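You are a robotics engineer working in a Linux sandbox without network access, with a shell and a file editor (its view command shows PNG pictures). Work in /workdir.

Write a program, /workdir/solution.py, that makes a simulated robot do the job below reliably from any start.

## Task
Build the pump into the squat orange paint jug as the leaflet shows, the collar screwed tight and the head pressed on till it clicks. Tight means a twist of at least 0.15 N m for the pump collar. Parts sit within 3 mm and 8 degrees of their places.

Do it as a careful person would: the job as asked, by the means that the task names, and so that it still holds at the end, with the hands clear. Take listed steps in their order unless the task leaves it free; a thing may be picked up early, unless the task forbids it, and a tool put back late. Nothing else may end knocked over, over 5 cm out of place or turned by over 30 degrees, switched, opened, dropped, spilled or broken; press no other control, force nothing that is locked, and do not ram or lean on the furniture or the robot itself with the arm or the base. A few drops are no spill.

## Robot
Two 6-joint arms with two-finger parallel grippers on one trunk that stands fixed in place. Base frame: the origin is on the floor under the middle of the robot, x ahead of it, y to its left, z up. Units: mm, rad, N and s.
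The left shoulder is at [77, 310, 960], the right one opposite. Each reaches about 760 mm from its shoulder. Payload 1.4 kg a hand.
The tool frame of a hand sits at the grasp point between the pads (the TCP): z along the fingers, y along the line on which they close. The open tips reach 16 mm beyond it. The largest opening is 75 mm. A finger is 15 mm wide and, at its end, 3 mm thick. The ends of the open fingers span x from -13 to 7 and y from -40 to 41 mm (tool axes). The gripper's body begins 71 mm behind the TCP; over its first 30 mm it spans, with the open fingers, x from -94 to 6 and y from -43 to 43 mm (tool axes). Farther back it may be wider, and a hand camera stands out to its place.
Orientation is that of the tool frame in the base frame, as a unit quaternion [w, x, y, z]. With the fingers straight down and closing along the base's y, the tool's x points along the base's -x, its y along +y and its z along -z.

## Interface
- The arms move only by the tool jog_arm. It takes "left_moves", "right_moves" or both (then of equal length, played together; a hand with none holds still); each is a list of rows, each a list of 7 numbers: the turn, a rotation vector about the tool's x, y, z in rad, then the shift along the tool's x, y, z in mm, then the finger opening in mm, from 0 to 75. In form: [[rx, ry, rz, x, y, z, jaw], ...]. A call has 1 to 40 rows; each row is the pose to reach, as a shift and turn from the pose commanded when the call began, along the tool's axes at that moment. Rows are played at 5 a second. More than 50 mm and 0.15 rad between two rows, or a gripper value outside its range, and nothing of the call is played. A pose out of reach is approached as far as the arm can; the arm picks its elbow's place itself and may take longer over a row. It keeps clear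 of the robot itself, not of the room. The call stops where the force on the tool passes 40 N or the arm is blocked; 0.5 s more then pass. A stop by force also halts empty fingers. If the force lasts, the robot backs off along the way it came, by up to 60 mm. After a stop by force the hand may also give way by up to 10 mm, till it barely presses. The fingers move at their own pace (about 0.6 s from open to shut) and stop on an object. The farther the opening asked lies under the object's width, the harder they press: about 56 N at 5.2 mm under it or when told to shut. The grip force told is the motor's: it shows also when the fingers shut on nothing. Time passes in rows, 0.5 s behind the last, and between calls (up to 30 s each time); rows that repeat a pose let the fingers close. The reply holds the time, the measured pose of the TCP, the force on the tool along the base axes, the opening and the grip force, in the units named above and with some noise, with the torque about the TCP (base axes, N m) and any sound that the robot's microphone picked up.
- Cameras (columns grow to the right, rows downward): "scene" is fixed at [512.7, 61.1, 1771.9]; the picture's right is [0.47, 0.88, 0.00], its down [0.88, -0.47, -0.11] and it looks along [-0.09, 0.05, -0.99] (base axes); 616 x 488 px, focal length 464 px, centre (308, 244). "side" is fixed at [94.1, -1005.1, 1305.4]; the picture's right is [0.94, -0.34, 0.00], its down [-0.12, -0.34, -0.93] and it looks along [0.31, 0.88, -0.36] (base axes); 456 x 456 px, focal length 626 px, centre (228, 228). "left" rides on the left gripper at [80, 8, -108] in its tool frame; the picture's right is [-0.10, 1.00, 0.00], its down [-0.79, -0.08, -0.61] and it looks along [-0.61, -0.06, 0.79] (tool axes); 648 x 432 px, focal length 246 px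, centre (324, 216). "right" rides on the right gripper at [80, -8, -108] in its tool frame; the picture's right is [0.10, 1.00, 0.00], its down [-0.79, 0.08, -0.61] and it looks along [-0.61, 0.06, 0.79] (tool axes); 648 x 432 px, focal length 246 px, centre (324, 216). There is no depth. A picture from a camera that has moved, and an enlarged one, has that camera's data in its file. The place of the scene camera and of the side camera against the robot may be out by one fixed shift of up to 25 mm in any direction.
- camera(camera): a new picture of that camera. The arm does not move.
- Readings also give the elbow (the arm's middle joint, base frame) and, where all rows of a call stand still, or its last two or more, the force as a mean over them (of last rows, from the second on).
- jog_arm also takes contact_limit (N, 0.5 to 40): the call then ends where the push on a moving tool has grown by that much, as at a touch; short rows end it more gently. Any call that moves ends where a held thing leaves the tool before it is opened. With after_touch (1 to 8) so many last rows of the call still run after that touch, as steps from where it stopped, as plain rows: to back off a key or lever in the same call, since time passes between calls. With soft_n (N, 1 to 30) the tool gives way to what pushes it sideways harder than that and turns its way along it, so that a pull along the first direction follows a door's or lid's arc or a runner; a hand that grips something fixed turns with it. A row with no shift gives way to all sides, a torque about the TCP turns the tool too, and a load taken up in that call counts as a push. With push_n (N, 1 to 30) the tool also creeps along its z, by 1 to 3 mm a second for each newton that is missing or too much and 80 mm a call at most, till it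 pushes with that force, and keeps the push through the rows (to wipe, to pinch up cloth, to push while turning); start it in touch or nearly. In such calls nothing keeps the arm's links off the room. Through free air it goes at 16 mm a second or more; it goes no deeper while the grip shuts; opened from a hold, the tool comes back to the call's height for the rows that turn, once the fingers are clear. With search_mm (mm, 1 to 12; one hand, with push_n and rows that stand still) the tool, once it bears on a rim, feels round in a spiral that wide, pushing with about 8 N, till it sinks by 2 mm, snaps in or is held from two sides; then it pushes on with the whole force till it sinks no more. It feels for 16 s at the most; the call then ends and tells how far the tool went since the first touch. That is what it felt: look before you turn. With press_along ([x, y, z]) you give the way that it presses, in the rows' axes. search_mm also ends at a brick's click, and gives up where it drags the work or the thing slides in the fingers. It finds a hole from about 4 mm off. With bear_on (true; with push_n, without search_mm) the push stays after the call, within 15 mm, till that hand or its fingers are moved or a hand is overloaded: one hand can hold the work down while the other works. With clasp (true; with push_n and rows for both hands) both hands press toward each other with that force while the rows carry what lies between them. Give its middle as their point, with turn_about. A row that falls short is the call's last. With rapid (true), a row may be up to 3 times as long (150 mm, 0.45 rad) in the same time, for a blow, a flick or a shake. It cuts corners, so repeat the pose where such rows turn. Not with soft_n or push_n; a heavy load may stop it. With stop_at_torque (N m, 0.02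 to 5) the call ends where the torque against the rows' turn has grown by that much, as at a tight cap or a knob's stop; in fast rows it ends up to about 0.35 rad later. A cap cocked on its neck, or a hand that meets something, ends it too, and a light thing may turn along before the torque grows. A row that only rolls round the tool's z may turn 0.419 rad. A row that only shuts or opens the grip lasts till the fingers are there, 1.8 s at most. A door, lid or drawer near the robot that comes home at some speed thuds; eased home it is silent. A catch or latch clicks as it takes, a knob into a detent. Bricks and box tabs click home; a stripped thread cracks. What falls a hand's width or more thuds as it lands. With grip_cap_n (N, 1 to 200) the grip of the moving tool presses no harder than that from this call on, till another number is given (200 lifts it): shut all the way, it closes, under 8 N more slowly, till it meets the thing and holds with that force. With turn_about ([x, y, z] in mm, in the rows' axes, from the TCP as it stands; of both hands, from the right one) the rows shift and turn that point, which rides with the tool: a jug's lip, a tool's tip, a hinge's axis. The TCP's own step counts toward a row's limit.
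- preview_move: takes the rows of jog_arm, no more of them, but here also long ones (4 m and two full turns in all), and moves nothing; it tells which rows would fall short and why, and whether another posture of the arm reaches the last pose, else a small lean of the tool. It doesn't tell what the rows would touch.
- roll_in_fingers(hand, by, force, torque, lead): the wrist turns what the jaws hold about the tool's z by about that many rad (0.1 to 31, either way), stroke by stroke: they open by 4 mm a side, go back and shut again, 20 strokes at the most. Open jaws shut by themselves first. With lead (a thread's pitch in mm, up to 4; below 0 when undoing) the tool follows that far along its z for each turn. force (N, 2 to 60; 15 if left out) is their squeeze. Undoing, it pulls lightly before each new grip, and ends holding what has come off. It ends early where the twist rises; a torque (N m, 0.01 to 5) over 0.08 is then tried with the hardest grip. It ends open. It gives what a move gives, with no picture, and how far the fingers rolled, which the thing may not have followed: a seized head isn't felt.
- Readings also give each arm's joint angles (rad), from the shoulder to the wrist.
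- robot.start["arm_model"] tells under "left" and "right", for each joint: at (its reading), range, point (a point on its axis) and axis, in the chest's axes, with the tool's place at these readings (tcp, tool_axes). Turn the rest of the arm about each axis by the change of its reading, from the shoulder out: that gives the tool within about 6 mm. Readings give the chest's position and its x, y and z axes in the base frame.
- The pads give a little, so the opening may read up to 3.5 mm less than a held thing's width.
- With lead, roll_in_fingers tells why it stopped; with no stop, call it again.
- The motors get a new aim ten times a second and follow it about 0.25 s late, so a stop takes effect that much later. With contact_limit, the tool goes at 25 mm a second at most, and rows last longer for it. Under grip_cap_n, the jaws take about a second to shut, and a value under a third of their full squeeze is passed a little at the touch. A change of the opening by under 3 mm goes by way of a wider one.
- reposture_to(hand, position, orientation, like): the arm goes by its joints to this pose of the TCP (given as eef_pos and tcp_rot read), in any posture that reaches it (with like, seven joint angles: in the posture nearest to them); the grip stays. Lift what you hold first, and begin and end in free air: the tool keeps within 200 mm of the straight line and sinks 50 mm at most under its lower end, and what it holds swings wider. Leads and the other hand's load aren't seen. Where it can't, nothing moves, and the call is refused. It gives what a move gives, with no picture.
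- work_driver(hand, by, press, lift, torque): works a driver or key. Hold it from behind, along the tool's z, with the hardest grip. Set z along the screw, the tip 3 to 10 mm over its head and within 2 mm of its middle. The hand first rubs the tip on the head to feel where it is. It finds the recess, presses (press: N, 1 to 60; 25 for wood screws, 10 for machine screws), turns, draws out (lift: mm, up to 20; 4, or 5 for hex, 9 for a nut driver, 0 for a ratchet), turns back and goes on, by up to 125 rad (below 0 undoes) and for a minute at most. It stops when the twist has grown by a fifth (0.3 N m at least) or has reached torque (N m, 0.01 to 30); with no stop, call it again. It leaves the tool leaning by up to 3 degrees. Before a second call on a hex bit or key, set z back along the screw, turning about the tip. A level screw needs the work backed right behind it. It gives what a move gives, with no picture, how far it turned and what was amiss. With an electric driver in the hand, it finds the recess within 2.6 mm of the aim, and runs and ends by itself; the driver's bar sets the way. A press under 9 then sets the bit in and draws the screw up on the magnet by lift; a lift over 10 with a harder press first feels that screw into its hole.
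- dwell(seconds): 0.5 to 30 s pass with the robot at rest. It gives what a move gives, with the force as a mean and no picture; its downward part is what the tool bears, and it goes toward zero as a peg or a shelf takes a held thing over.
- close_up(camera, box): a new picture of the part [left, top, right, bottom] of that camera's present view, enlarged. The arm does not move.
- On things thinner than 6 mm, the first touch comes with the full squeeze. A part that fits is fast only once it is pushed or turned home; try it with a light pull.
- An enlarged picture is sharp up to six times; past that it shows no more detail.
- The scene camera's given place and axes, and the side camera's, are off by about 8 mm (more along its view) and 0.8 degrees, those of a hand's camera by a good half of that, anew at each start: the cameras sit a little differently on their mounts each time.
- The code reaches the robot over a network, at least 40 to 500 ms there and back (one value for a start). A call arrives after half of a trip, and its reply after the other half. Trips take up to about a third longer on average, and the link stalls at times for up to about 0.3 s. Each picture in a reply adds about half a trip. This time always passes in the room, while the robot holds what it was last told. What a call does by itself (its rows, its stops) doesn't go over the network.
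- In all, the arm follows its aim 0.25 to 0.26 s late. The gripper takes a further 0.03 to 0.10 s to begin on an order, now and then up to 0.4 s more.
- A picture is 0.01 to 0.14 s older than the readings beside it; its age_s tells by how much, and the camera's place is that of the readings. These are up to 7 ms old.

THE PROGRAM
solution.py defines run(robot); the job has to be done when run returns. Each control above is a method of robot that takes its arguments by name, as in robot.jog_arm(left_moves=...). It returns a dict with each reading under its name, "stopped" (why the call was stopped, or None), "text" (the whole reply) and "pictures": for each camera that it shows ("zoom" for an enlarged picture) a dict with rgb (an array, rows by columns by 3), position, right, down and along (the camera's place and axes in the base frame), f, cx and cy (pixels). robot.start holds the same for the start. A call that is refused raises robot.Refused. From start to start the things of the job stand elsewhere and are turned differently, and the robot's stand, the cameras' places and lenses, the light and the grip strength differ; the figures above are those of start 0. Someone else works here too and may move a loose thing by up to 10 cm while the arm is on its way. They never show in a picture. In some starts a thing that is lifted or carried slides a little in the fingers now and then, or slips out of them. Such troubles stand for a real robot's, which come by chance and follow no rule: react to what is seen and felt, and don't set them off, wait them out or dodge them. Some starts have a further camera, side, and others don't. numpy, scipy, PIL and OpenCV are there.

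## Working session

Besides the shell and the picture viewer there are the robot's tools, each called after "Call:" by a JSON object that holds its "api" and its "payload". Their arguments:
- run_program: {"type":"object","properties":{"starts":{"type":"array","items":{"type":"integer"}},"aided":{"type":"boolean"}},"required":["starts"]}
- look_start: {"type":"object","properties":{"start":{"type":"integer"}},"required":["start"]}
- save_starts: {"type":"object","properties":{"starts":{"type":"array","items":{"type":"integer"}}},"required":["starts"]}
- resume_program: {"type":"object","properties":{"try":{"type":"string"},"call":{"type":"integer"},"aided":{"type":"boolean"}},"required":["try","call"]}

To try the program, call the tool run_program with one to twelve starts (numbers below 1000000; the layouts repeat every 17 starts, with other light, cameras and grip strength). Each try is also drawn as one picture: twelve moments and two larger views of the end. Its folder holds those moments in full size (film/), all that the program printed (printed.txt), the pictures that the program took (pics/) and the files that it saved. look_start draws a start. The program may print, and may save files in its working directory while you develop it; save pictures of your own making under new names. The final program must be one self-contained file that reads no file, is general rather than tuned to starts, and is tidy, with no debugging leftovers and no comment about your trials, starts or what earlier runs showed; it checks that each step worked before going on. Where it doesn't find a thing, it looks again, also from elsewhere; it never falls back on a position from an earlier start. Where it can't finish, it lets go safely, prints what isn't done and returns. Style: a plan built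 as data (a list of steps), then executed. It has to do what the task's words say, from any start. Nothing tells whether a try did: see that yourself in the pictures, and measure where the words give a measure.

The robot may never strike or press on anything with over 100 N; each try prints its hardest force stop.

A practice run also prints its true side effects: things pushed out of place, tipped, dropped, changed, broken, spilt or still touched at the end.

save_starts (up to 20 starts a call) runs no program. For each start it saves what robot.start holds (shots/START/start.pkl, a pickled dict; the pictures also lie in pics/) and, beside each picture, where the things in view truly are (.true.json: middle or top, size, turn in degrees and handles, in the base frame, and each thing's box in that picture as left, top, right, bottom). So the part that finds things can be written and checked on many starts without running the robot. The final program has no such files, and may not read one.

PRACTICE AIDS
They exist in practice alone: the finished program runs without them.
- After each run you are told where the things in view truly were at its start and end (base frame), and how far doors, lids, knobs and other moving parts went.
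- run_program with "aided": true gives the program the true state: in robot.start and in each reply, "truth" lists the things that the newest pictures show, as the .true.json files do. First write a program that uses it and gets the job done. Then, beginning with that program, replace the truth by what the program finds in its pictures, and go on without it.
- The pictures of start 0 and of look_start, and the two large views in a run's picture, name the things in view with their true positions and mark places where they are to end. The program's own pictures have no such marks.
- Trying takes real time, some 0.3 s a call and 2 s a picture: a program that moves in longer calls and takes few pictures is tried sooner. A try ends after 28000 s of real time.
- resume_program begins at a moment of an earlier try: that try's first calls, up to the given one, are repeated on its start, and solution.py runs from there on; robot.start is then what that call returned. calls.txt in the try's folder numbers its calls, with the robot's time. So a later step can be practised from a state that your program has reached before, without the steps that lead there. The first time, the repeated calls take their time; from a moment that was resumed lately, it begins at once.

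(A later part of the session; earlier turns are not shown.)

```bash
cd /workdir && cat src/d_arm.py src/e_shop.py
```

```text
# ---------------------------------------------------------------- an arm

class Friction:
    """How far the joints come to rest behind their aims, learned on the way.

    The unknowns are a centre and a half width for each joint, and the shift and turn by which the commanded pose
    differs from the program's account of it.
    """

    JUMP = np.array([2.3, 7.0, 5.0, 6.5, 3.5, 3.5]) / 1000
    HALF = np.array([2.2, 13.0, 5.0, 7.0, 5.0, 5.0]) / 1000

    def __init__(self):
        self.mean = np.r_[np.zeros(6), self.HALF, np.zeros(6)]
        self.cover = np.diag(np.r_[0.5 * self.JUMP, 0.5 * self.JUMP, np.zeros(6)] ** 2)
        self.stuck = np.zeros(6)
        self.origin = np.zeros(3)

    def restart(self, origin, shift, turn):
        self.origin, self.mean[12:], self.cover[12:, :], self.cover[:, 12:] = origin, 0, 0, 0
        self.cover[12:, 12:] = np.diag(np.repeat([shift, turn], 3) ** 2)

    def rates(self, way, kinematics):
        T, J, _ = kinematics
        lever = np.eye(6)
        lever[:3, 3:] = np.cross(T[:3, 3] - self.origin, np.eye(3))
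        return np.c_[np.eye(6), np.diag(way), np.linalg.solve(J, lever)]

    def lead(self, way, kinematics):
        return self.rates(way, kinematics) @ self.mean

    def drift(self, travel):
        """Friction and sag change with the posture."""
        keep = np.r_[np.full(12, np.exp(-0.4 * travel - 0.004)), np.ones(6)]
        usual = np.r_[np.zeros(6), self.HALF, self.mean[12:]]
        self.mean = usual + keep * (self.mean - usual)
        fresh = np.r_[0.5 * self.JUMP, 0.4 * self.JUMP, np.zeros(6)] ** 2 * (1 - keep ** 2)
        self.cover = self.cover * np.outer(keep, keep) + np.diag(fresh + np.r_[[0] * 12, [0.1 * travel] * 3, [0] * 3])

    def learn(self, way, lead, kinematics):
        """way is zero for the joints that did not slide."""
        rates = self.rates(way, kinematics)[way != 0]
        miss = lead[way != 0] - rates @ self.mean
        spread = rates @ self.cover @ rates.T + np.diag((0.35 * self.JUMP[way != 0]) ** 2)
        spread += np.diag(np.maximum(miss ** 2 / 6 - np.diag(spread), 0))
        gain = self.cover @ rates.T @ np.linalg.inv(spread)
        self.mean = self.mean + gain @ miss
        self.cover = self.cover - gain @ spread @ gain.T


class Arm:
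    """Kinematics, the believed error of the readings, and moves that lead each joint by its friction."""

    JOINTS = [0, 1, 3, 4, 5, 6]
    OFFSETS = 0.025
    STIFFNESS = np.array([80.0, 80.0, 80.0, 10.0, 10.0, 10.0])
    EASY = np.array([0.0, 0.6, 1.3, 0.7, np.pi / 2, 0.0])

    def __init__(self, robot, side, belief):
        self.side, self.sign, self.belief = side, 1 if side == "left" else -1, belief
        model = robot.start["arm_model"][side]
        chest = pose(robot.start["chest position"], squared(np.transpose(robot.start["chest axes"])))
        self.zero, self.range = np.array(model["at"])[self.JOINTS], np.array(model["range"])[self.JOINTS]
        self.points = apply(chest, np.array(model["point"])[self.JOINTS])
        self.axes = unit(np.array(model["axis"])[self.JOINTS]) @ chest[:3, :3].T
        self.home = chest @ pose(model["tcp"], squared(np.transpose(model["tool_axes"])))
        self.screws = np.zeros((6, 4, 4))
        for screw, axis, point in zip(self.screws, self.axes, self.points):
            screw[:3, :3], screw[:3, 3] = np.cross(np.eye(3), axis), np.cross(point, axis)
        self.friction = Friction()
        self.jaw = 75.0
        self.held, self.hold_width = None, 0.0
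        self.read = belief.add(side + " reading", None, np.eye(4))
        self.tool = belief.add(side + " hand", self.read, np.eye(4), PALM, [0] * 6)
        self.camera = belief.add(side, self.tool, camera_mount(self.sign), sigma=[2.5, 2.5, 5.5, 0.35, 0.35, 0.35])
        self.fingers = [belief.add(side + " finger", self.tool, np.eye(4), finger(sign)) for sign in (1, -1)]
        self.q = None
        self.take(robot.start)
        self.doubt(np.full(6, self.OFFSETS))
        self.aim = self.q
        self.friction.restart(self.read.point(), 1.5, 0.007)

    def kinematics(self, q):
        """The tool's pose, its shift and turn with each joint (base axes) and the joints' places, for any postures."""
        angles = np.asarray(q) - self.zero
        T = np.broadcast_to(np.eye(4), angles.shape[:-1] + (4, 4))
        axes, points = [], []
        for k, screw in enumerate(self.screws):
            axes.append(T[..., :3, :3] @ self.axes[k])
            points.append(T[..., :3, :3] @ self.points[k] + T[..., :3, 3])
            angle = angles[..., k, None, None]
            T = T @ (np.eye(4) + np.sin(angle) * screw + (1 - np.cos(angle)) * screw @ screw)
        T = T @ self.home
        axes, points = np.stack(axes, -2), np.stack(points, -2)
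        return T, np.concatenate([np.cross(axes, T[..., None, :3, 3] - points), axes], -1).swapaxes(-1, -2), points

    def forward(self, q):
        return self.kinematics(q)[0]

    def solve(self, poses, seed=None):
        """Postures for many poses, and how far each keeps from the joints' limits (below zero: out of reach)."""
        poses = np.reshape(poses, (-1, 4, 4))
        q = np.tile(self.EASY if seed is None else seed, (len(poses), 1))
        if seed is None:
            q[:, 0] = self.bearing(poses[:, :3, 3]) * self.axes[0, 2]
        scale = np.array([1, 1, 1, 200, 200, 200])
        for _ in range(25):
            T, J, _ = self.kinematics(q)
            turn = Rotation.from_matrix(poses[:, :3, :3] @ T[:, :3, :3].swapaxes(1, 2)).as_rotvec()
            miss, J = np.c_[poses[:, :3, 3] - T[:, :3, 3], turn] * scale, J * scale[:, None]
            if np.abs(miss).max() < 0.002:
                break
            step = np.linalg.solve(J.swapaxes(1, 2) @ J + 20 * np.eye(6), J.swapaxes(1, 2) @ miss[..., None])[..., 0]
            q = q + step / np.maximum(np.abs(step).max(1, keepdims=True) / 0.4, 1)
            q = np.clip(q, self.range[:, 0] - 0.2, self.range[:, 1] + 0.2)
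        margin = np.minimum(q - self.range[:, 0], self.range[:, 1] - q) - [0, 0, 0.3, 0, 0.15, 0]
        return q, np.where(np.abs(miss).max(1) < 0.3, margin.min(1), -1.0)

    def bearing(self, points):
        away = np.asarray(points) - self.points[0]
        return np.arctan2(away[..., 1], away[..., 0])

    def own_rates(self, q):
        """How the tool shifts and turns with each joint, along its own axes."""
        T, J, _ = self.kinematics(q)
        return np.kron(np.eye(2), T[:3, :3].T) @ J

    def doubt(self, joint_sigmas):
        rates = self.own_rates(self.q) * joint_sigmas
        self.belief.cover[self.tool.slot, self.tool.slot] += rates @ rates.T

    def posture(self):
        """The posture that the arm is believed truly to have."""
        return self.solve(self.tool.world(), self.q)[0][0]

    def offsets(self):
        return self.posture() - self.q

    def spheres(self, postures, opening=None):
        """Centres, for each posture, and radii of spheres that cover the arm, its hand and its load."""
        hand = hand_spheres(max(self.width, self.jaw) if opening is None else opening)
        if self.held is not None:
            skin = apply(self.held.T, np.concatenate([solid.skin() for solid in self.held.solids]))
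            hand = np.r_[hand, np.c_[skin, np.ones(len(skin))]]
        tools, _, joints = self.kinematics(np.reshape(postures, (-1, 6)))
        links = np.concatenate([np.linspace(joints[:, k], joints[:, k + 1], 6, axis=1) for k in (1, 2)], 1)
        centres = hand[:, :3] @ tools[:, :3, :3].swapaxes(1, 2) + tools[:, None, :3, 3]
        return np.concatenate([centres, links], 1), np.r_[hand[:, 3], np.full(links.shape[1], 60.0)]

    def take(self, reply):
        """Takes in new readings. The hand's error is carried along as an error of the joints."""
        before = self.q
        w, x, y, z = reply[self.side + "_tcp_rot"]
        self.read.T = pose(reply[self.side + "_eef_pos"], Rotation.from_quat([x, y, z, w]).as_matrix())
        self.angles = np.array(reply[self.side + "_joint angles"])[self.JOINTS]
        self.q = self.solve(self.read.T, self.angles)[0][0]
        self.width = reply[self.side + "_gripper_width"]
        self.force = np.array(reply[self.side + "_contact_force"])
        self.torque = np.array(reply[self.side + "_torque"])
        for frame, sign in zip(self.fingers, (1, -1)):
            frame.T = pose((0, sign * self.width / 2, 0))
        if before is not None:
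            was = self.own_rates(before)
            blame = was.T @ np.linalg.inv(was @ was.T + np.diag(np.repeat([1.5, 0.003], 3) / self.OFFSETS) ** 2)
            change = np.eye(6) + (self.own_rates(self.q) - was) @ blame
            self.tool.T = nudge(change @ twist_of(self.tool.T))
            self.belief.carry(self.tool, change)
            travel = np.abs(self.q - before)
            self.doubt(np.minimum(0.5 * travel, 0.002) + 0.01 * np.minimum(travel + travel[1:4].max(), 1.2))

    def rows(self, aims):
        """Rows for jog_arm that lead the commanded pose through the given joint aims."""
        steps = inv(self.forward(self.aim)) @ self.forward(np.asarray(aims))
        return [[*map(float, rotvec(T)), *map(float, T[:3, 3]), float(self.jaw)] for T in steps]

    def learn(self, way):
        """Learns from where the joints that slid came to rest, and mends the account of the commanded pose."""
        friction = self.friction
        friction.learn(way, self.aim - self.q, self.kinematics(self.q))
        error = pose(friction.origin) @ nudge(-friction.mean[12:]) @ pose(-friction.origin)
        self.aim = self.solve(error @ self.forward(self.aim), self.aim)[0][0]
        friction.mean[12:] = 0

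    def limited(self, aims):
        return np.clip(aims, self.range[:, 0] + 0.005, self.range[:, 1] - 0.005)

    def led(self, posture, way):
        """The aim that leaves the joints at a posture when they slide the given way."""
        return posture + self.friction.lead(way, self.kinematics(posture))

    def point_rates(self, q, point):
        """How a point of the hand shifts, and the hand turns, with each joint (base axes)."""
        T, J, _ = self.kinematics(q)
        return np.r_[J[:3] + np.cross(J[3:].T, T[:3, :3] @ point).T, J[3:]]

    def strain(self, q, point, push, twist=0.0):
        """How far the aims must lie beyond the joints for a push (N) down at a point and a twist (N m) about it."""
        return self.point_rates(q, point).T @ [0, 0, -push / 1000, 0, 0, twist] / self.STIFFNESS

    def aims_along(self, postures):
        """Joint aims that bring the readings through the postures, and the way each joint slides at the end."""
        steps = np.diff(np.r_[[self.q], postures], axis=0)
        aims, way = [], np.zeros(6)
        for k, posture in enumerate(postures):
            ahead = steps[k:k + 4].sum(0)
            way = np.where(np.abs(ahead) > 0.25 * Friction.JUMP, np.sign(ahead), way)
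            if k == 0:
                aims.append(self.led(self.q, 0.8 * way))
            aims.append(self.led(posture, way))
        run = (np.abs(steps) * np.cumprod((steps * way > 0)[::-1], axis=0)[::-1]).sum(0)
        return self.limited(aims), way * (run > Friction.JUMP)

    def best_slip(self, miss, point, tolerances):
        """Joints move in jumps. Returns the joint steps that are likely to leave the least of a small miss."""
        J, miss = self.point_rates(self.q, point) / tolerances[:, None], miss / tolerances
        best = (np.inf, None)
        for used in (np.arange(1, 64)[:, None] >> np.arange(6)) % 2:
            A = J * used
            step = np.linalg.solve(A.T @ A + 1e2 * np.eye(6), A.T @ miss)
            step = np.sign(step) * np.maximum(np.abs(step), Friction.JUMP) * used
            cost = ((miss - J @ step) ** 2).sum() + ((0.4 * Friction.JUMP * A) ** 2).sum()
            if cost < best[0]:
                best = (cost, step)
        return best[1]
# ---------------------------------------------------------------- the robot at its table

class Trouble(Exception):
    """A step did not go as planned."""


class Lost(Trouble):
    """Things are not where they were believed to be."""

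    def __init__(self, things):
        super().__init__("lost sight of the " + " and the ".join(thing.name for thing in things))
        self.things = things


def raised(T, height):
    return pose(UP * height) @ T


def eased(strides):
    """Shares of a way that is so many strides long, in steps that grow at its start and shrink toward its end."""
    count = int(strides + 3.5)
    k = np.arange(count)
    steps = np.minimum(np.minimum((k + 1) / 2, 0.7 ** (4 - count + k).clip(0)), 1)
    return np.cumsum(steps) / steps.sum()


def between(A, B, stride):
    """Poses on the straight way from A to B, without A."""
    shift, spin = B[:3, 3] - A[:3, 3], rotvec(inv(A) @ B)
    shares = eased(max(np.linalg.norm(shift) / stride, np.linalg.norm(spin) / 0.07))
    return np.array([pose(A[:3, 3] + shift * s, A[:3, :3] @ rot(spin * s)) for s in shares])


def misfits(report, things):
    return [thing for thing in things if report[thing][0] >= 14 and report[thing][1] < 0.6]


class Workshop:
    """Moving and looking, with the belief kept up to date."""

    def __init__(self, robot):
        self.robot = robot
        self.belief = Belief()
        self.arms = [Arm(robot, side, self.belief) for side in ("left", "right")]
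        self.table = self.belief.add("table", None, pose(UP * TABLE), sigma=[0, 0, 2, 0, 0, 0])
        self.things = {name: self.belief.add(name, self.table, np.eye(4), solids, [0] * 6)
                       for name, solids in SHAPES.items()}
        for thing in self.things.values():
            thing.shown = False
        for name, (holder, T, play) in HOLDERS.items():
            self.belief.place(self.things[name], self.things[holder], T, play)
        self.jug, self.label = self.things["jug"], self.things["label"]
        seen = robot.start["pictures"]["scene"]
        axes = squared(np.transpose([seen["right"], seen["down"], seen["along"]]))
        self.scene = self.belief.add("scene", None, pose(seen["position"], axes), sigma=[14, 14, 16, 0.7, 0.7, 0.7])
        self.heard = ""
        for arm in self.arms:
            view = View(arm.camera, robot.start["pictures"][arm.side])
            self.belief.refine([view], arm.fingers, self.belief.seek(view, arm.fingers))

    def other(self, arm):
        return self.arms[arm is self.arms[0]]

    def present(self):
        return [thing for thing in self.things.values() if thing.present()]

    def family(self, thing):
        """The thing and all that it carries."""
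        return [other for other in self.present() if thing in other.chain()]

    def base_of(self, thing):
        """The lowest thing of a stack."""
        return thing if thing.parent not in self.things.values() else self.base_of(thing.parent)

    # ------------------------------------------------------------ room

    def room(self, arm, postures, opening=None, ignore=()):
        """For each posture, the least gap between the arm and the things on the table, up to 40 mm."""
        centres, radii = arm.spheres(postures, opening)
        gaps = np.minimum(centres[..., 2] - self.table.point()[2], radii + 40)
        for thing in self.present():
            if thing in ignore or thing is arm.held:
                continue
            local = apply(inv(thing.world()), centres)
            for solid in thing.solids:
                near = np.linalg.norm(local - solid.centre, axis=-1) < solid.reach + gaps
                if near.any():
                    gaps[near] = np.minimum(gaps[near], solid.gap(local[near]))
        return (gaps - radii).min(1)

    def apart(self, arm, postures, other_postures=None):
        """For each posture, the gap to the other arm beyond the 25 mm that the arms keep between them."""
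        other = self.other(arm)
        centres, radii = arm.spheres(postures)
        others, other_radii = other.spheres(other.posture() if other_postures is None else other_postures)
        reach = radii[:, None] + np.tile(other_radii, len(others))
        return np.array([(cdist(c, others.reshape(-1, 3)) - reach).min() for c in centres]) - 25

    # ------------------------------------------------------------ moving

    def play(self, arm, aims, **options):
        """Commands the joint aims in turn. Returns why the arm stopped early, or None."""
        for first in range(0, len(aims), 40):
            before, part = arm.q, aims[first:first + 40]
            reply = self.robot.jog_arm(**{arm.side + "_moves": arm.rows(part)}, **options)
            for each in self.arms:
                each.take(reply)
            self.heard += "".join(line for line in reply["text"].splitlines() if line.startswith("heard"))
            travel = np.abs(arm.q - before).max()
            arm.aim = part[-1]
            arm.friction.drift(travel)
            stop = reply["stopped"] or ("out of reach" if "out of reach" in reply["text"] else None)
            if stop:
                arm.aim = arm.q
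                arm.friction.restart(arm.read.point(), *((1, 0.003) if reply["stopped"] else (15, 0.04)))
            if arm.held:
                self.unsettle(arm.held, min(0.3 + 3 * travel, 2))
            for each in self.arms:
                self.check_hold(each)
            if stop:
                return stop
        return None

    def check_hold(self, arm):
        thing = arm.held
        if thing and arm.width < 0.5 * arm.hold_width:
            arm.held = None
            self.belief.place(thing, self.table, inv(self.table.world()) @ thing.world(), [0] * 6)
            thing.shown = False
            raise Trouble("the %s slipped out of the fingers" % thing.name)

    def bear(self, arm, tools, pushes, twist=0.0, **options):
        """Moves in touch with the work, pushing down (N) and twisting (N m) at the pads. Returns as play does."""
        postures = self.postures(arm, tools) - arm.offsets()
        aims, _ = arm.aims_along(postures)
        pushes = np.broadcast_to(pushes, len(postures))
        aims += [arm.strain(q, PAD, push, twist) for q, push in zip([arm.q, *postures], [pushes[0], *pushes])]
        return self.play(arm, np.r_[aims, aims[-1:]], **options)

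    def drive(self, arm, postures, **options):
        """Moves through free air along true postures."""
        aims, way = arm.aims_along(postures - arm.offsets())
        stop = self.play(arm, np.r_[aims, aims[-1:]], **options)
        if stop:
            raise Trouble("the %s arm was stopped: %s" % (arm.side, stop))
        arm.learn(way)

    def postures(self, arm, tools):
        postures, margins = arm.solve(tools, arm.q)
        if margins.min() < -0.1:
            raise Trouble("the way is out of the %s arm's reach" % arm.side)
        return postures

    def slide(self, arm, goal, stride=6):
        """A straight move."""
        self.drive(arm, self.postures(arm, between(arm.tool.world(), goal, stride)))

    def settle(self, arm, goal, level=1.0, height=2.0, point=PAD, tries=8):
        """Brings a point of the hand to its place in the goal, within tolerances in mm. Returns whether it did."""
        tolerances = np.array([level, level, height, 0.02, 0.02, 0.03])
        far = 0
        for turn in range(tries + 1):
            now = arm.tool.world()
            miss = np.r_[apply(goal, point) - apply(now, point), rotvec(goal @ inv(now))]
            size = np.abs(miss / tolerances)
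            there = max(np.hypot(*size[:2]), size[2], size[3:].max() / 1.5) < 1 + 0.1 * max(turn - 3, 0)
            if there or turn == tries:
                return there
            if np.linalg.norm(miss[:3]) > 10 or np.linalg.norm(miss[3:]) > 0.06:
                far += 1
                if far > 2:
                    raise Trouble("the %s hand does not get to its place" % arm.side)
                self.slide(arm, goal)
            else:
                self.slip(arm, arm.best_slip(miss, point, tolerances))

    def slip(self, arm, step):
        friction, before, way = arm.friction, arm.q + arm.angles, np.sign(step)
        ready = arm.led(arm.q, way)
        aim = ready + step + way * friction.stuck * 0.4 * Friction.JUMP
        stop = self.play(arm, arm.limited([ready, (ready + aim) / 2, aim, aim]))
        if stop:
            raise Trouble("the %s arm was stopped: %s" % (arm.side, stop))
        gone = (arm.q + arm.angles - before) / 2
        slid = np.sign(gone) * (np.abs(gone) > 0.4 * Friction.JUMP + 0.0005)
        friction.stuck = np.where((slid == way) | (way == 0), 0, friction.stuck + 1)
        arm.learn(slid)

    def route(self, arm, goal):
        """A clear way to the goal as true postures: straight, or else by one or two places of more room."""
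        start = arm.posture()
        (end,), (margin,) = arm.solve(goal)
        if margin < 0:
            raise Trouble("a place is out of the %s arm's reach" % arm.side)
        room = min(20.0, self.room(arm, [start, end]).min() - 1)
        apart = min(10.0, self.apart(arm, [start, end]).min() - 1)

        def leg(a, b):
            fine = arm.forward(np.linspace(a, b, 9))
            length = np.linalg.norm(np.diff(fine[:, :3, 3], axis=0), axis=1).sum()
            turn = Rotation.from_matrix(fine[:-1, :3, :3].swapaxes(1, 2) @ fine[1:, :3, :3]).magnitude().sum()
            postures = a + (b - a) * eased(max(length / 20, turn / 0.07, np.abs(b - a).max() / 0.09))[:, None]
            clear = self.room(arm, postures).min() >= room and self.apart(arm, postures).min() >= apart
            return postures if clear else None

        def havens(q):
            T = arm.forward(q)
            inward = -rot(UP * arm.bearing(T[:3, 3]))[:, 0]
            shifts = [UP * up + inward * back for up, back in
                      ((0, 0), (50, 0), (60, 50), (120, 30), (0, 80), (130, 110), (200, 60), (60, 170), (220, 160))]
            postures, margins = arm.solve([pose(shift) @ T for shift in shifts], q)
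            return [q] + list(postures[1:][margins[1:] > 0.03])

        outs = [(q, leg(start, q) if k else np.zeros((0, 6))) for k, q in enumerate(havens(start))]
        ins = [(q, leg(q, end) if k else np.zeros((0, 6))) for k, q in enumerate(havens(end))]
        pairs = [(a, b) for a in outs for b in ins if a[1] is not None and b[1] is not None]
        for (a, first), (b, last) in sorted(pairs, key=lambda pair: len(pair[0][1]) + len(pair[1][1])):
            middle = leg(a, b)
            if middle is not None:
                return np.concatenate([first, middle, last])
        raise Trouble("no clear way for the %s arm" % arm.side)

    def travel(self, arm, goal):
        self.drive(arm, self.route(arm, goal))

    def jaws(self, arm, opening, **options):
        arm.jaw = float(np.clip(opening, 0, 75))
        self.play(arm, [arm.aim] * 2, **options)

    # ------------------------------------------------------------ looking

    def picture(self, camera, focus=None, radius=None):
        """A view through a camera, enlarged so that a ball round the focus fills it."""
        if focus is not None:
            whole = self.robot.start["pictures"][camera.name]
            size = np.array(whole["rgb"].shape[1::-1])
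            local = apply(inv(camera.world()), focus)
            depth = max(local[2], 30)
            half = size / 2 * np.clip(2 * radius * whole["f"] / depth / size.min(), 1 / 6, 1)
            middle = np.clip(whole["f"] * local[:2] / depth + [whole["cx"], whole["cy"]], half, size - half)
            if half[0] < 0.45 * size[0]:
                window = [int(round(x)) for x in np.r_[middle - half, middle + half]]
                return View(camera, self.robot.close_up(camera=camera.name, box=window)["pictures"]["zoom"])
        return View(camera, self.robot.camera(camera=camera.name)["pictures"][camera.name])

    def unsettle(self, thing, size):
        """Allows for a thing having shifted by about size mm, in the ways that it is free to."""
        base = self.base_of(thing)
        if base.parent is not self.table:
            self.belief.loosen(base, size * np.array([1, 0.1, 1, 0.4, 2, 0.4]), inv(base.T) @ pose(PAD))
            return
        self.belief.loosen(base, size * np.array([1, 1, 0, 0, 0, base.name in ("board", "block")]))
        if thing is not base:
            self.belief.loosen(thing, size * np.array([0.15, 0.15, 0.5, 0.3, 0.3, thing.name == "head"]))

    def take_in(self, view):
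        """Returns for each thing how many samples of its outline were in sight and the share that met an edge."""
        for arm in self.arms:
            self.belief.loosen(arm.tool, [0.2, 0.2, 0.2, 0.06, 0.06, 0.06])
        frames = self.present()
        frames += [frame for arm in self.arms if arm.held or arm.camera is view.camera for frame in arm.fingers]
        return self.belief.refine([view], frames, self.belief.seek(view, frames))

    def fit(self, view, subjects, shifts=(0, 3, 10)):
        """Takes in a view, allowing for ever greater shifts of the subjects till they fit it."""
        before = self.belief.copy()
        for size in shifts:
            for thing in subjects:
                self.unsettle(thing, size)
            report = self.take_in(view)
            astray = misfits(report, subjects)
            if not astray:
                return report
            self.belief.restore(before)
        raise Lost(astray)

    def look(self, arm, focus, radius, *subjects):
        return self.fit(self.picture(arm.camera, focus, radius), subjects)
```

```bash
cd /workdir && cat src/f_find.py && cat dev.py build.py
```

```text
# ---------------------------------------------------------------- finding things by their colours

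# Log brightness, red less green and green less blue, all against the table's colour; then how far each may stray.
TONES = {
    "table": ((-0.05, 0, 0), (0.35, 0.03, 0.03)),
    "orange": ((0, 0.23, 0.24), (0.6, 0.08, 0.08)),
    "wood": ((0, 0.085, 0.105), (0.45, 0.035, 0.04)),
    "red": ((-0.45, 0.32, -0.01), (0.6, 0.14, 0.05)),
    "blue": ((-0.2, -0.11, -0.16), (0.6, 0.07, 0.08)),
    "white": ((0.55, 0, -0.01), (0.28, 0.03, 0.035)),
    "black": ((-1.2, 0.02, 0.02), (0.55, 0.09, 0.09)),
}


def circle(radius, z, count=8):
    a = np.arange(count) * 2 * np.pi / count
    return np.c_[radius * np.cos(a), radius * np.sin(a), 0 * a + z]


def frame_of(half_x, half_y, z):
    corners = np.array([(1, 1, 1), (-1, 1, 1), (-1, -1, 1), (1, -1, 1)]) * (half_x, half_y, z)
    return np.concatenate([np.linspace(corners[k - 1], corners[k], 4, endpoint=False) for k in range(4)])


# Points on and round each thing, and the tone that they show.
MARKS = {
    "jug": [("orange", np.r_[circle(44, 90, 12), circle(28, 110)]), ("table", circle(72, 30, 12))],
    "collar": [("white", circle(12.5, 32)), ("black", circle(1.5, 31, 3)), ("table", circle(34, 8))],
    "ring": [("red", circle(9, 12)), ("table", circle(19, 4))],
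    "board": [("wood", frame_of(67, 52, 12)), ("table", frame_of(86, 71, 0)),
              ("table", np.linspace((-35, 25, 15), (-35, 25, 60), 4))],
    "block": [("wood", frame_of(38, 28, 12)), ("table", frame_of(55, 45, 0))],
    "piston": [("blue", np.linspace((0, 0, 25), (0, 0, 65), 4))],
    "head": [("black", np.r_[circle(8, 27, 5), np.linspace((0, -22, 20), (0, -55, 20), 5)])],
}

CELL = 3.0
PLAN_GRID = np.stack(np.meshgrid(np.arange(150, 850, CELL), np.arange(-560, 480, CELL), indexing="ij"), -1)


class Tones:
    """How well each place over the table shows each tone in a view."""

    def __init__(self, view, level):
        self.view, self.level, self.plans = view, level, {}
        colours = self.sample(view.smooth, 0)[90:160, 90:250].reshape(-1, 3)
        colours = colours[(np.ptp(colours, axis=1) < 0.3 * colours.max(1)) & (colours.max(1) > 45)]
        relative = (view.smooth + 2) / (np.median(colours, axis=0) if len(colours) > 50 else np.full(3, 110))
        total = relative.sum(2, keepdims=True)
        self.features = np.concatenate([np.log(total / 3), -np.diff(relative, axis=2) / total], 2)
        self.maps = {}

    def map(self, tone):
        if tone not in self.maps:
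            usual, spread = TONES[tone]
            self.maps[tone] = np.exp(-0.5 * (((self.features - usual) / spread) ** 2).sum(2)).astype(np.float32)
        return self.maps[tone]

    def sample(self, image, z):
        pixels, depth = self.view.project(np.dstack([PLAN_GRID, np.full(PLAN_GRID.shape[:2], self.level + z)]))
        pixels = np.where(depth[..., None] > 30, pixels, -9).astype(np.float32)
        return cv2.remap(image, pixels[..., 0], pixels[..., 1], cv2.INTER_LINEAR)

    def at(self, tone, point):
        """The tone at a point that is given against a place on the table, for every such place."""
        key = (tone, 4 * round(point[2] / 4))
        if key not in self.plans:
            self.plans[key] = np.pad(self.sample(self.map(tone), key[1]), 60)
        i, j = np.rint(point[:2] / CELL).astype(int) + 60
        return self.plans[key][i:i + PLAN_GRID.shape[0], j:j + PLAN_GRID.shape[1]]

    def places(self, marks, yaws):
        """The few best poses on the table for the marks, with their scores."""
        best = np.zeros(PLAN_GRID.shape[:2], np.float32)
        best_yaw = np.zeros_like(best)
        for yaw in yaws:
            score = 1.0
            for tone, points in marks:
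                score = score * (0.03 + sum(self.at(tone, p) for p in points @ rot(UP * yaw).T) / len(points))
            best_yaw[score > best] = yaw
            best = np.maximum(best, score)
        found = []
        for _ in range(3):
            cell = np.unravel_index(best.argmax(), best.shape)
            found.append((best[cell] ** (1 / len(marks)), upright(*PLAN_GRID[cell], 0, best_yaw[cell])))
            best[np.linalg.norm(PLAN_GRID - PLAN_GRID[cell], axis=2) < 30] = 0
        return found

    def label_votes(self, jug, yaws):
        """For each turn of the jug, how well its label would explain which of its wall is not orange."""
        out = circle(1, 0, 120)
        points = jug.point()[None, None] + 52 * out + np.array([19, 30, 50, 61])[:, None, None] * UP
        pixels, depth = self.view.project(points)
        facing = (unit(self.view.camera.point() - points) * out).sum(-1)
        pixels = pixels.astype(np.float32)
        orange, pale = (cv2.remap(image, pixels[..., 0], pixels[..., 1], cv2.INTER_LINEAR)
                        for image in (self.map("orange"), self.map("white") + self.map("table")))
        votes = ((pale.clip(0, 1) - orange) * (facing - 0.15).clip(0) * (depth > 30)).sum(0)
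        bearings = np.arctan2(out[:, 1], out[:, 0])
        covered = np.abs(wrap(bearings - yaws[:, None] + np.pi / 2)) < LABEL_HALF
        return covered @ votes


class Finder(Workshop):
    """Finding things anywhere on the table."""

    # Places for a hand with a view of the table: x, y outward, z and the turn toward the middle.
    LOOKOUTS = ((300, 400, 980, 0.6), (330, 150, 1010, 0.2), (200, 520, 1020, 0.7))

    def park(self, arm, lookout=0):
        x, y, z, yaw = self.LOOKOUTS[lookout]
        goal = pose((x, y * arm.sign, z), leaning(-yaw * arm.sign, 0.65))
        if np.linalg.norm(arm.tool.point() - goal[:3, 3]) > 30:
            self.travel(arm, goal)

    def viewpoints(self, cameras):
        """The cameras where they are, and then again with the hands at each of their lookouts."""
        yield from cameras
        for lookout in range(len(self.LOOKOUTS)):
            for arm in self.arms:
                self.park(arm, lookout)
            yield from cameras

    def find(self, things):
        for camera in self.viewpoints([self.scene] + [arm.camera for arm in self.arms]):
            tones = Tones(self.picture(camera), self.table.point()[2])
            things = [thing for thing in things if not self.spot(thing, tones)]
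            if not things:
                return
        raise Lost(things)

    def spot(self, thing, tones):
        """Looks more closely at the places whose colours suit the thing, till its outline fits one."""
        marks = list(MARKS.get(thing.name, ()))
        for child in self.things.values():
            if child.parent is thing and child.shown and child.name in MARKS:
                marks.append((MARKS[child.name][0][0], apply(child.T, MARKS[child.name][0][1])))
        turns = thing.name in ("board", "block", "head")
        size = max(np.linalg.norm(solid.centre) + solid.reach for solid in thing.solids)
        camera, before = tones.view.camera, self.belief.copy()
        for score, T in tones.places(marks, np.radians(np.arange(0, 360, 6)) if turns else [0]) if marks else ():
            if score < 0.42:
                break
            self.belief.place(thing, self.table, T, [80, 80, 0, 0, 0, 5 * turns])
            self.belief.tie(thing, camera, 5)
            report = self.take_in(self.picture(camera, thing.point(20), 0.8 * size + 20))
            counts, shares = np.transpose([report[member] for member in self.family(thing)])
            if counts.sum() > 20 and counts @ shares > 0.68 * counts.sum():
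                return True
            self.belief.restore(before)
        return False

    def look_round(self, arm, subject):
        """A wide look, which also follows up the other things if they have been moved."""
        view = self.picture(arm.camera)
        standing = [thing for thing in self.present() if thing.parent is self.table]
        for thing in standing:
            self.unsettle(thing, 0.7)
        report = self.fit(view, list({subject, self.base_of(subject)}))
        for thing in misfits(report, standing):
            level = self.table.point()[2]
            self.spot(thing, Tones(view, level)) or self.spot(thing, Tones(self.picture(self.scene), level))

    def find_label(self, arm):
        """The turn of the jug, from the ends of its label."""
        yaws = np.radians(np.arange(0, 360, 2))
        for camera in self.viewpoints([arm.camera, self.other(arm).camera, self.scene]):
            view = self.picture(camera, self.jug.point(55), 80)
            self.fit(view, [self.jug], (1, 4, 12))
            votes = Tones(view, self.table.point()[2]).label_votes(self.jug, yaws)
            before = self.belief.copy()
            self.belief.place(self.label, self.jug, upright(0, 0, 0, yaws[votes.argmax()] - yaw_of(self.jug.world())),
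                              [0, 0, 0, 0, 0, 4])
            count, share = self.belief.refine([view], [self.label], self.belief.seek(view, [self.label]))[self.label]
            self.label.shown = False
            if count > 25 and share > 0.6 and self.belief.cover[self.label.slot, self.label.slot][5, 5] < 0.015 ** 2:
                return yaw_of(self.label.world())
            self.belief.restore(before)
        raise Trouble("the jug's label is not to be seen")
# development wrapper: logging, overlays, truth
import sys,pickle,time,os,traceback
sys.path.insert(0,'/workdir')
import pump
from pump import *
from PIL import Image
np.set_printoptions(precision=1,suppress=True,linewidth=170)
LOG=None
def log(*a):
    global LOG
    if LOG is None: LOG=open('dev.log','w')
    print(*a,file=LOG,flush=True)
def say(*a): log(*a); print(*a)
def overlay(B,view,frames):
    im=np.clip(view.rgb*1.2,0,255).astype(np.uint8).copy()
    s=B.match(view,frames,1.0)
    if s is not None:
        _,met=B.weigh(s,np.zeros(len(s['owner'])),1.0)
        for (u,v),m in zip(s['pixels'],met):
            cv2.circle(im,(int(round(u)),int(round(v))),1,(0,255,0) if m>.4 else (255,0,255),-1)
    return im
def short(n): return n.split()[-1]
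class Spy:
    def __init__(s,r): s.r=r; s.start=r.start; s.Refused=r.Refused; s.n=0; s.truth={}; s.note(r.start); s.t=0
    def note(s,rep):
        for t in rep.get('truth') or []: s.truth[short(t['name'])]=t
    def __getattr__(s,k):
        f=getattr(s.r,k)
        def g(**kw):
            rep=f(**kw); s.n+=1; s.note(rep); s.last=rep; s.t=rep.get('t',s.t)
            keys=('t:','left_','right_','chest','left joints','right joints')
            extra=[l for l in rep['text'].split('\n') if l and not l.startswith(keys)]
            if k not in('camera','close_up') and (extra or rep['stopped']): log('  #%d EVENT'%s.n,k,extra)
            return rep
        return g
class Dev(Job):
    npic=0; verbose=False
    def __init__(s,robot): super().__init__(Spy(robot))
    def drive(s,arm,postures,**o):
        goal=arm.forward(postures[-1]); p0=arm.tool.point(); r=super().drive(arm,postures,**o)
        log('  #%d drive'%s.robot.n,arm.side[0],len(postures),'asked',goal[:3,3]-p0,'err',arm.tool.point()-goal[:3,3],'F',arm.force,'w',arm.width,'q3 %.1f'%arm.q[2])
        return r
    def bear(s,arm,tools,pushes,*a,**o):
        goal=tools[-1]; p0=arm.tool.point(); r=super().bear(arm,tools,pushes,*a,**o)
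        log('  #%d bear'%s.robot.n,arm.side[0],len(tools),'push %.0f'%np.max(pushes),'asked',goal[:3,3]-p0,'err',arm.tool.point()-goal[:3,3],'F',arm.force,'T10',arm.torque*10,'w',arm.width)
        return r
    def jaws(s,arm,opening,**o):
        super().jaws(arm,opening,**o); log('  #%d jaws'%s.robot.n,arm.side[0],opening,'->',arm.width,'F',arm.force,'grip',s.robot.last[arm.side+'_grip_force'])
    def slip(s,arm,step):
        q=arm.q; super().slip(arm,step)
        if s.verbose: log('     slip',step*1e3,'got',(arm.q-q)*1e3,'c,h',arm.friction.mean[:12]*1e3)
    def settle(s,arm,goal,level=1.0,height=2.0,point=PAD,**k):
        n=s.robot.n; m=apply(arm.tool.world(),point)-apply(goal,point); r=super().settle(arm,goal,level,height,point,**k)
        log('  #%d settle'%s.robot.n,arm.side[0],r,'calls',s.robot.n-n,'from',m,'left',apply(arm.tool.world(),point)-apply(goal,point),'tol %.1f'%level,height); return r
    def pack(s):
        fr=s.belief.frames; c=s.belief.copy()
        return [(T,fr.index(p) if p else None,sh) for T,p,sh in c[0]],c[1].astype(np.float64)
    def take_in(s,view):
        t=time.process_time(); before=[x.tool.world() for x in s.arms]; c=s.pack(); hb=[x.held.T if x.held else None for x in s.arms]
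        rep=super().take_in(view)
        frames=[f for f in s.belief.frames if f.present() and f.solids]
        name='p%03d'%s.npic; s.npic+=1
        Image.fromarray(overlay(s.belief,view,frames)).save(name+'.jpg',quality=85)
        ok,png=cv2.imencode('.jpg',view.rgb.astype(np.uint8),[cv2.IMWRITE_JPEG_QUALITY,97,cv2.IMWRITE_JPEG_SAMPLING_FACTOR,cv2.IMWRITE_JPEG_SAMPLING_FACTOR_444])
        pickle.dump(dict(jpg=png,f=view.f,centre=view.centre,cam=view.camera.name,copy=c,after=s.pack(),truth=dict(s.robot.truth)),open(name+'.pkl','wb'))
        held=['held %s'%(twist_of(inv(pose(PAD))@x.held.T@inv(b)@pose(PAD))*[1,1,1,57,57,57]) for x,b in zip(s.arms,hb) if x.held]
        log(name,'#%d'%s.robot.n,view.camera.name,'f%d'%view.f,'%.1fs'%(time.process_time()-t),'dtool',*[(x.tool.world()[:3,3]-b[:3,3]) for x,b in zip(s.arms,before) if x.side==view.camera.name],*held,' '.join('%s:%d/%.2f'%(k.name.replace(' finger','F'),n,sh) for k,(n,sh) in rep.items() if n>5))
        return rep
    def spot(s,thing,tones):
        r=super().spot(thing,tones); log('SPOT',thing.name,tones.view.camera.name,r,thing.point(),'yaw %.0f'%np.degrees(yaw_of(thing.world())),s.robot.truth.get(thing.name,{}).get('centre')); return r
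    def find_label(s,arm):
        r=super().find_label(arm); log('LABEL %.1f'%np.degrees(r),'sd %.2f'%np.degrees(s.belief.cover[s.label.slot,s.label.slot][5,5]**.5),s.robot.truth.get('jug',{}).get('yaw')); return r
    def choose_grip(s,part):
        arm,grip=super().choose_grip(part); T=s.things[part.name].world()@grip
        log('GRIP',part.name,arm.side,'lean %.0f yaw %.0f'%(np.degrees(np.arccos(-grip[2,2])),np.degrees(np.arctan2(T[1,2],T[0,2])))); return arm,grip
    def choose_stroke(s,part,angle):
        arm,grip,a=super().choose_stroke(part,angle); T=s.things[part.name].world()@grip
        log('STROKE',part.name,arm.side,'lean %.0f yaw %.0f asked %.0f gets %.0f'%(np.degrees(np.arccos(-grip[2,2])),np.degrees(np.arctan2(T[1,2],T[0,2])),np.degrees(angle),np.degrees(a))); return arm,grip,a
    def note(s,arm,left): log('SCREW left %.0f z %.2f Tz %.2f'%(np.degrees(left),s.height_in_jug(s.things['collar']),arm.torque[2]),'F',arm.force)
    def state(s,name):
        th=s.things[name]; M=inv(s.things['jug'].world())@th.world(); t=s.robot.truth.get(name,{})
        log('STATE',name,'world',th.point(),'in jug',M[:3,3],'tilt %.1f yaw %.0f'%(np.degrees(tilt_of(M)),np.degrees(yaw_of(th.world()))),'truth',t.get('centre'),t.get('tilt'),t.get('foot_top_z'),t.get('yaw'),'jug',s.robot.truth.get('jug',{}).get('centre'),s.robot.truth.get('jug',{}).get('yaw'))
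    def save(s,tag):
        r=s.robot; s.robot=None; pickle.dump((s,r.n,r.start),open('state_%s.pkl'%tag,'wb')); s.robot=r; log('SAVED',tag,'at call',r.n)
    @staticmethod
    def load(path,robot):
        s,n,start=pickle.load(open('/workdir/runs/'+path,'rb')); s.robot=Spy(robot); s.robot.n=n; s.robot.start=start; s.robot.note(start); s.robot.note(robot.start); s.npic=0
        for f in s.things.values(): f.solids=list(SHAPES[f.name])
        return s
def go(J,first=0,last=99,tries=4):
    t0=time.time()
    for k,(title,step,*args) in list(enumerate(PLAN))[first:last+1]:
        log('=====',k,title); trouble=None
        for attempt in range(tries):
            try:
                if trouble: J.recover(trouble)
                getattr(J,step.__name__)(*args); break
            except (Trouble,J.robot.Refused) as e:
                trouble=e; say('TROUBLE step',k,'call',J.robot.n,'pic',J.npic,repr(e)[:200])
        else:
            say('GAVE UP at',title); return
        if args: J.state(args[0].name)
        J.save(str(k)); log('DONE',k,'call',J.robot.n,'t',J.robot.t,'real %.0f'%(time.time()-t0))
    say('finished: calls',J.robot.n,'t',J.robot.t,'real %.0f'%(time.time()-t0))
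import glob
open('/workdir/pump.py','w').write('\n\n'.join(open(f).read() for f in sorted(glob.glob('/workdir/src/*.py'))))
```

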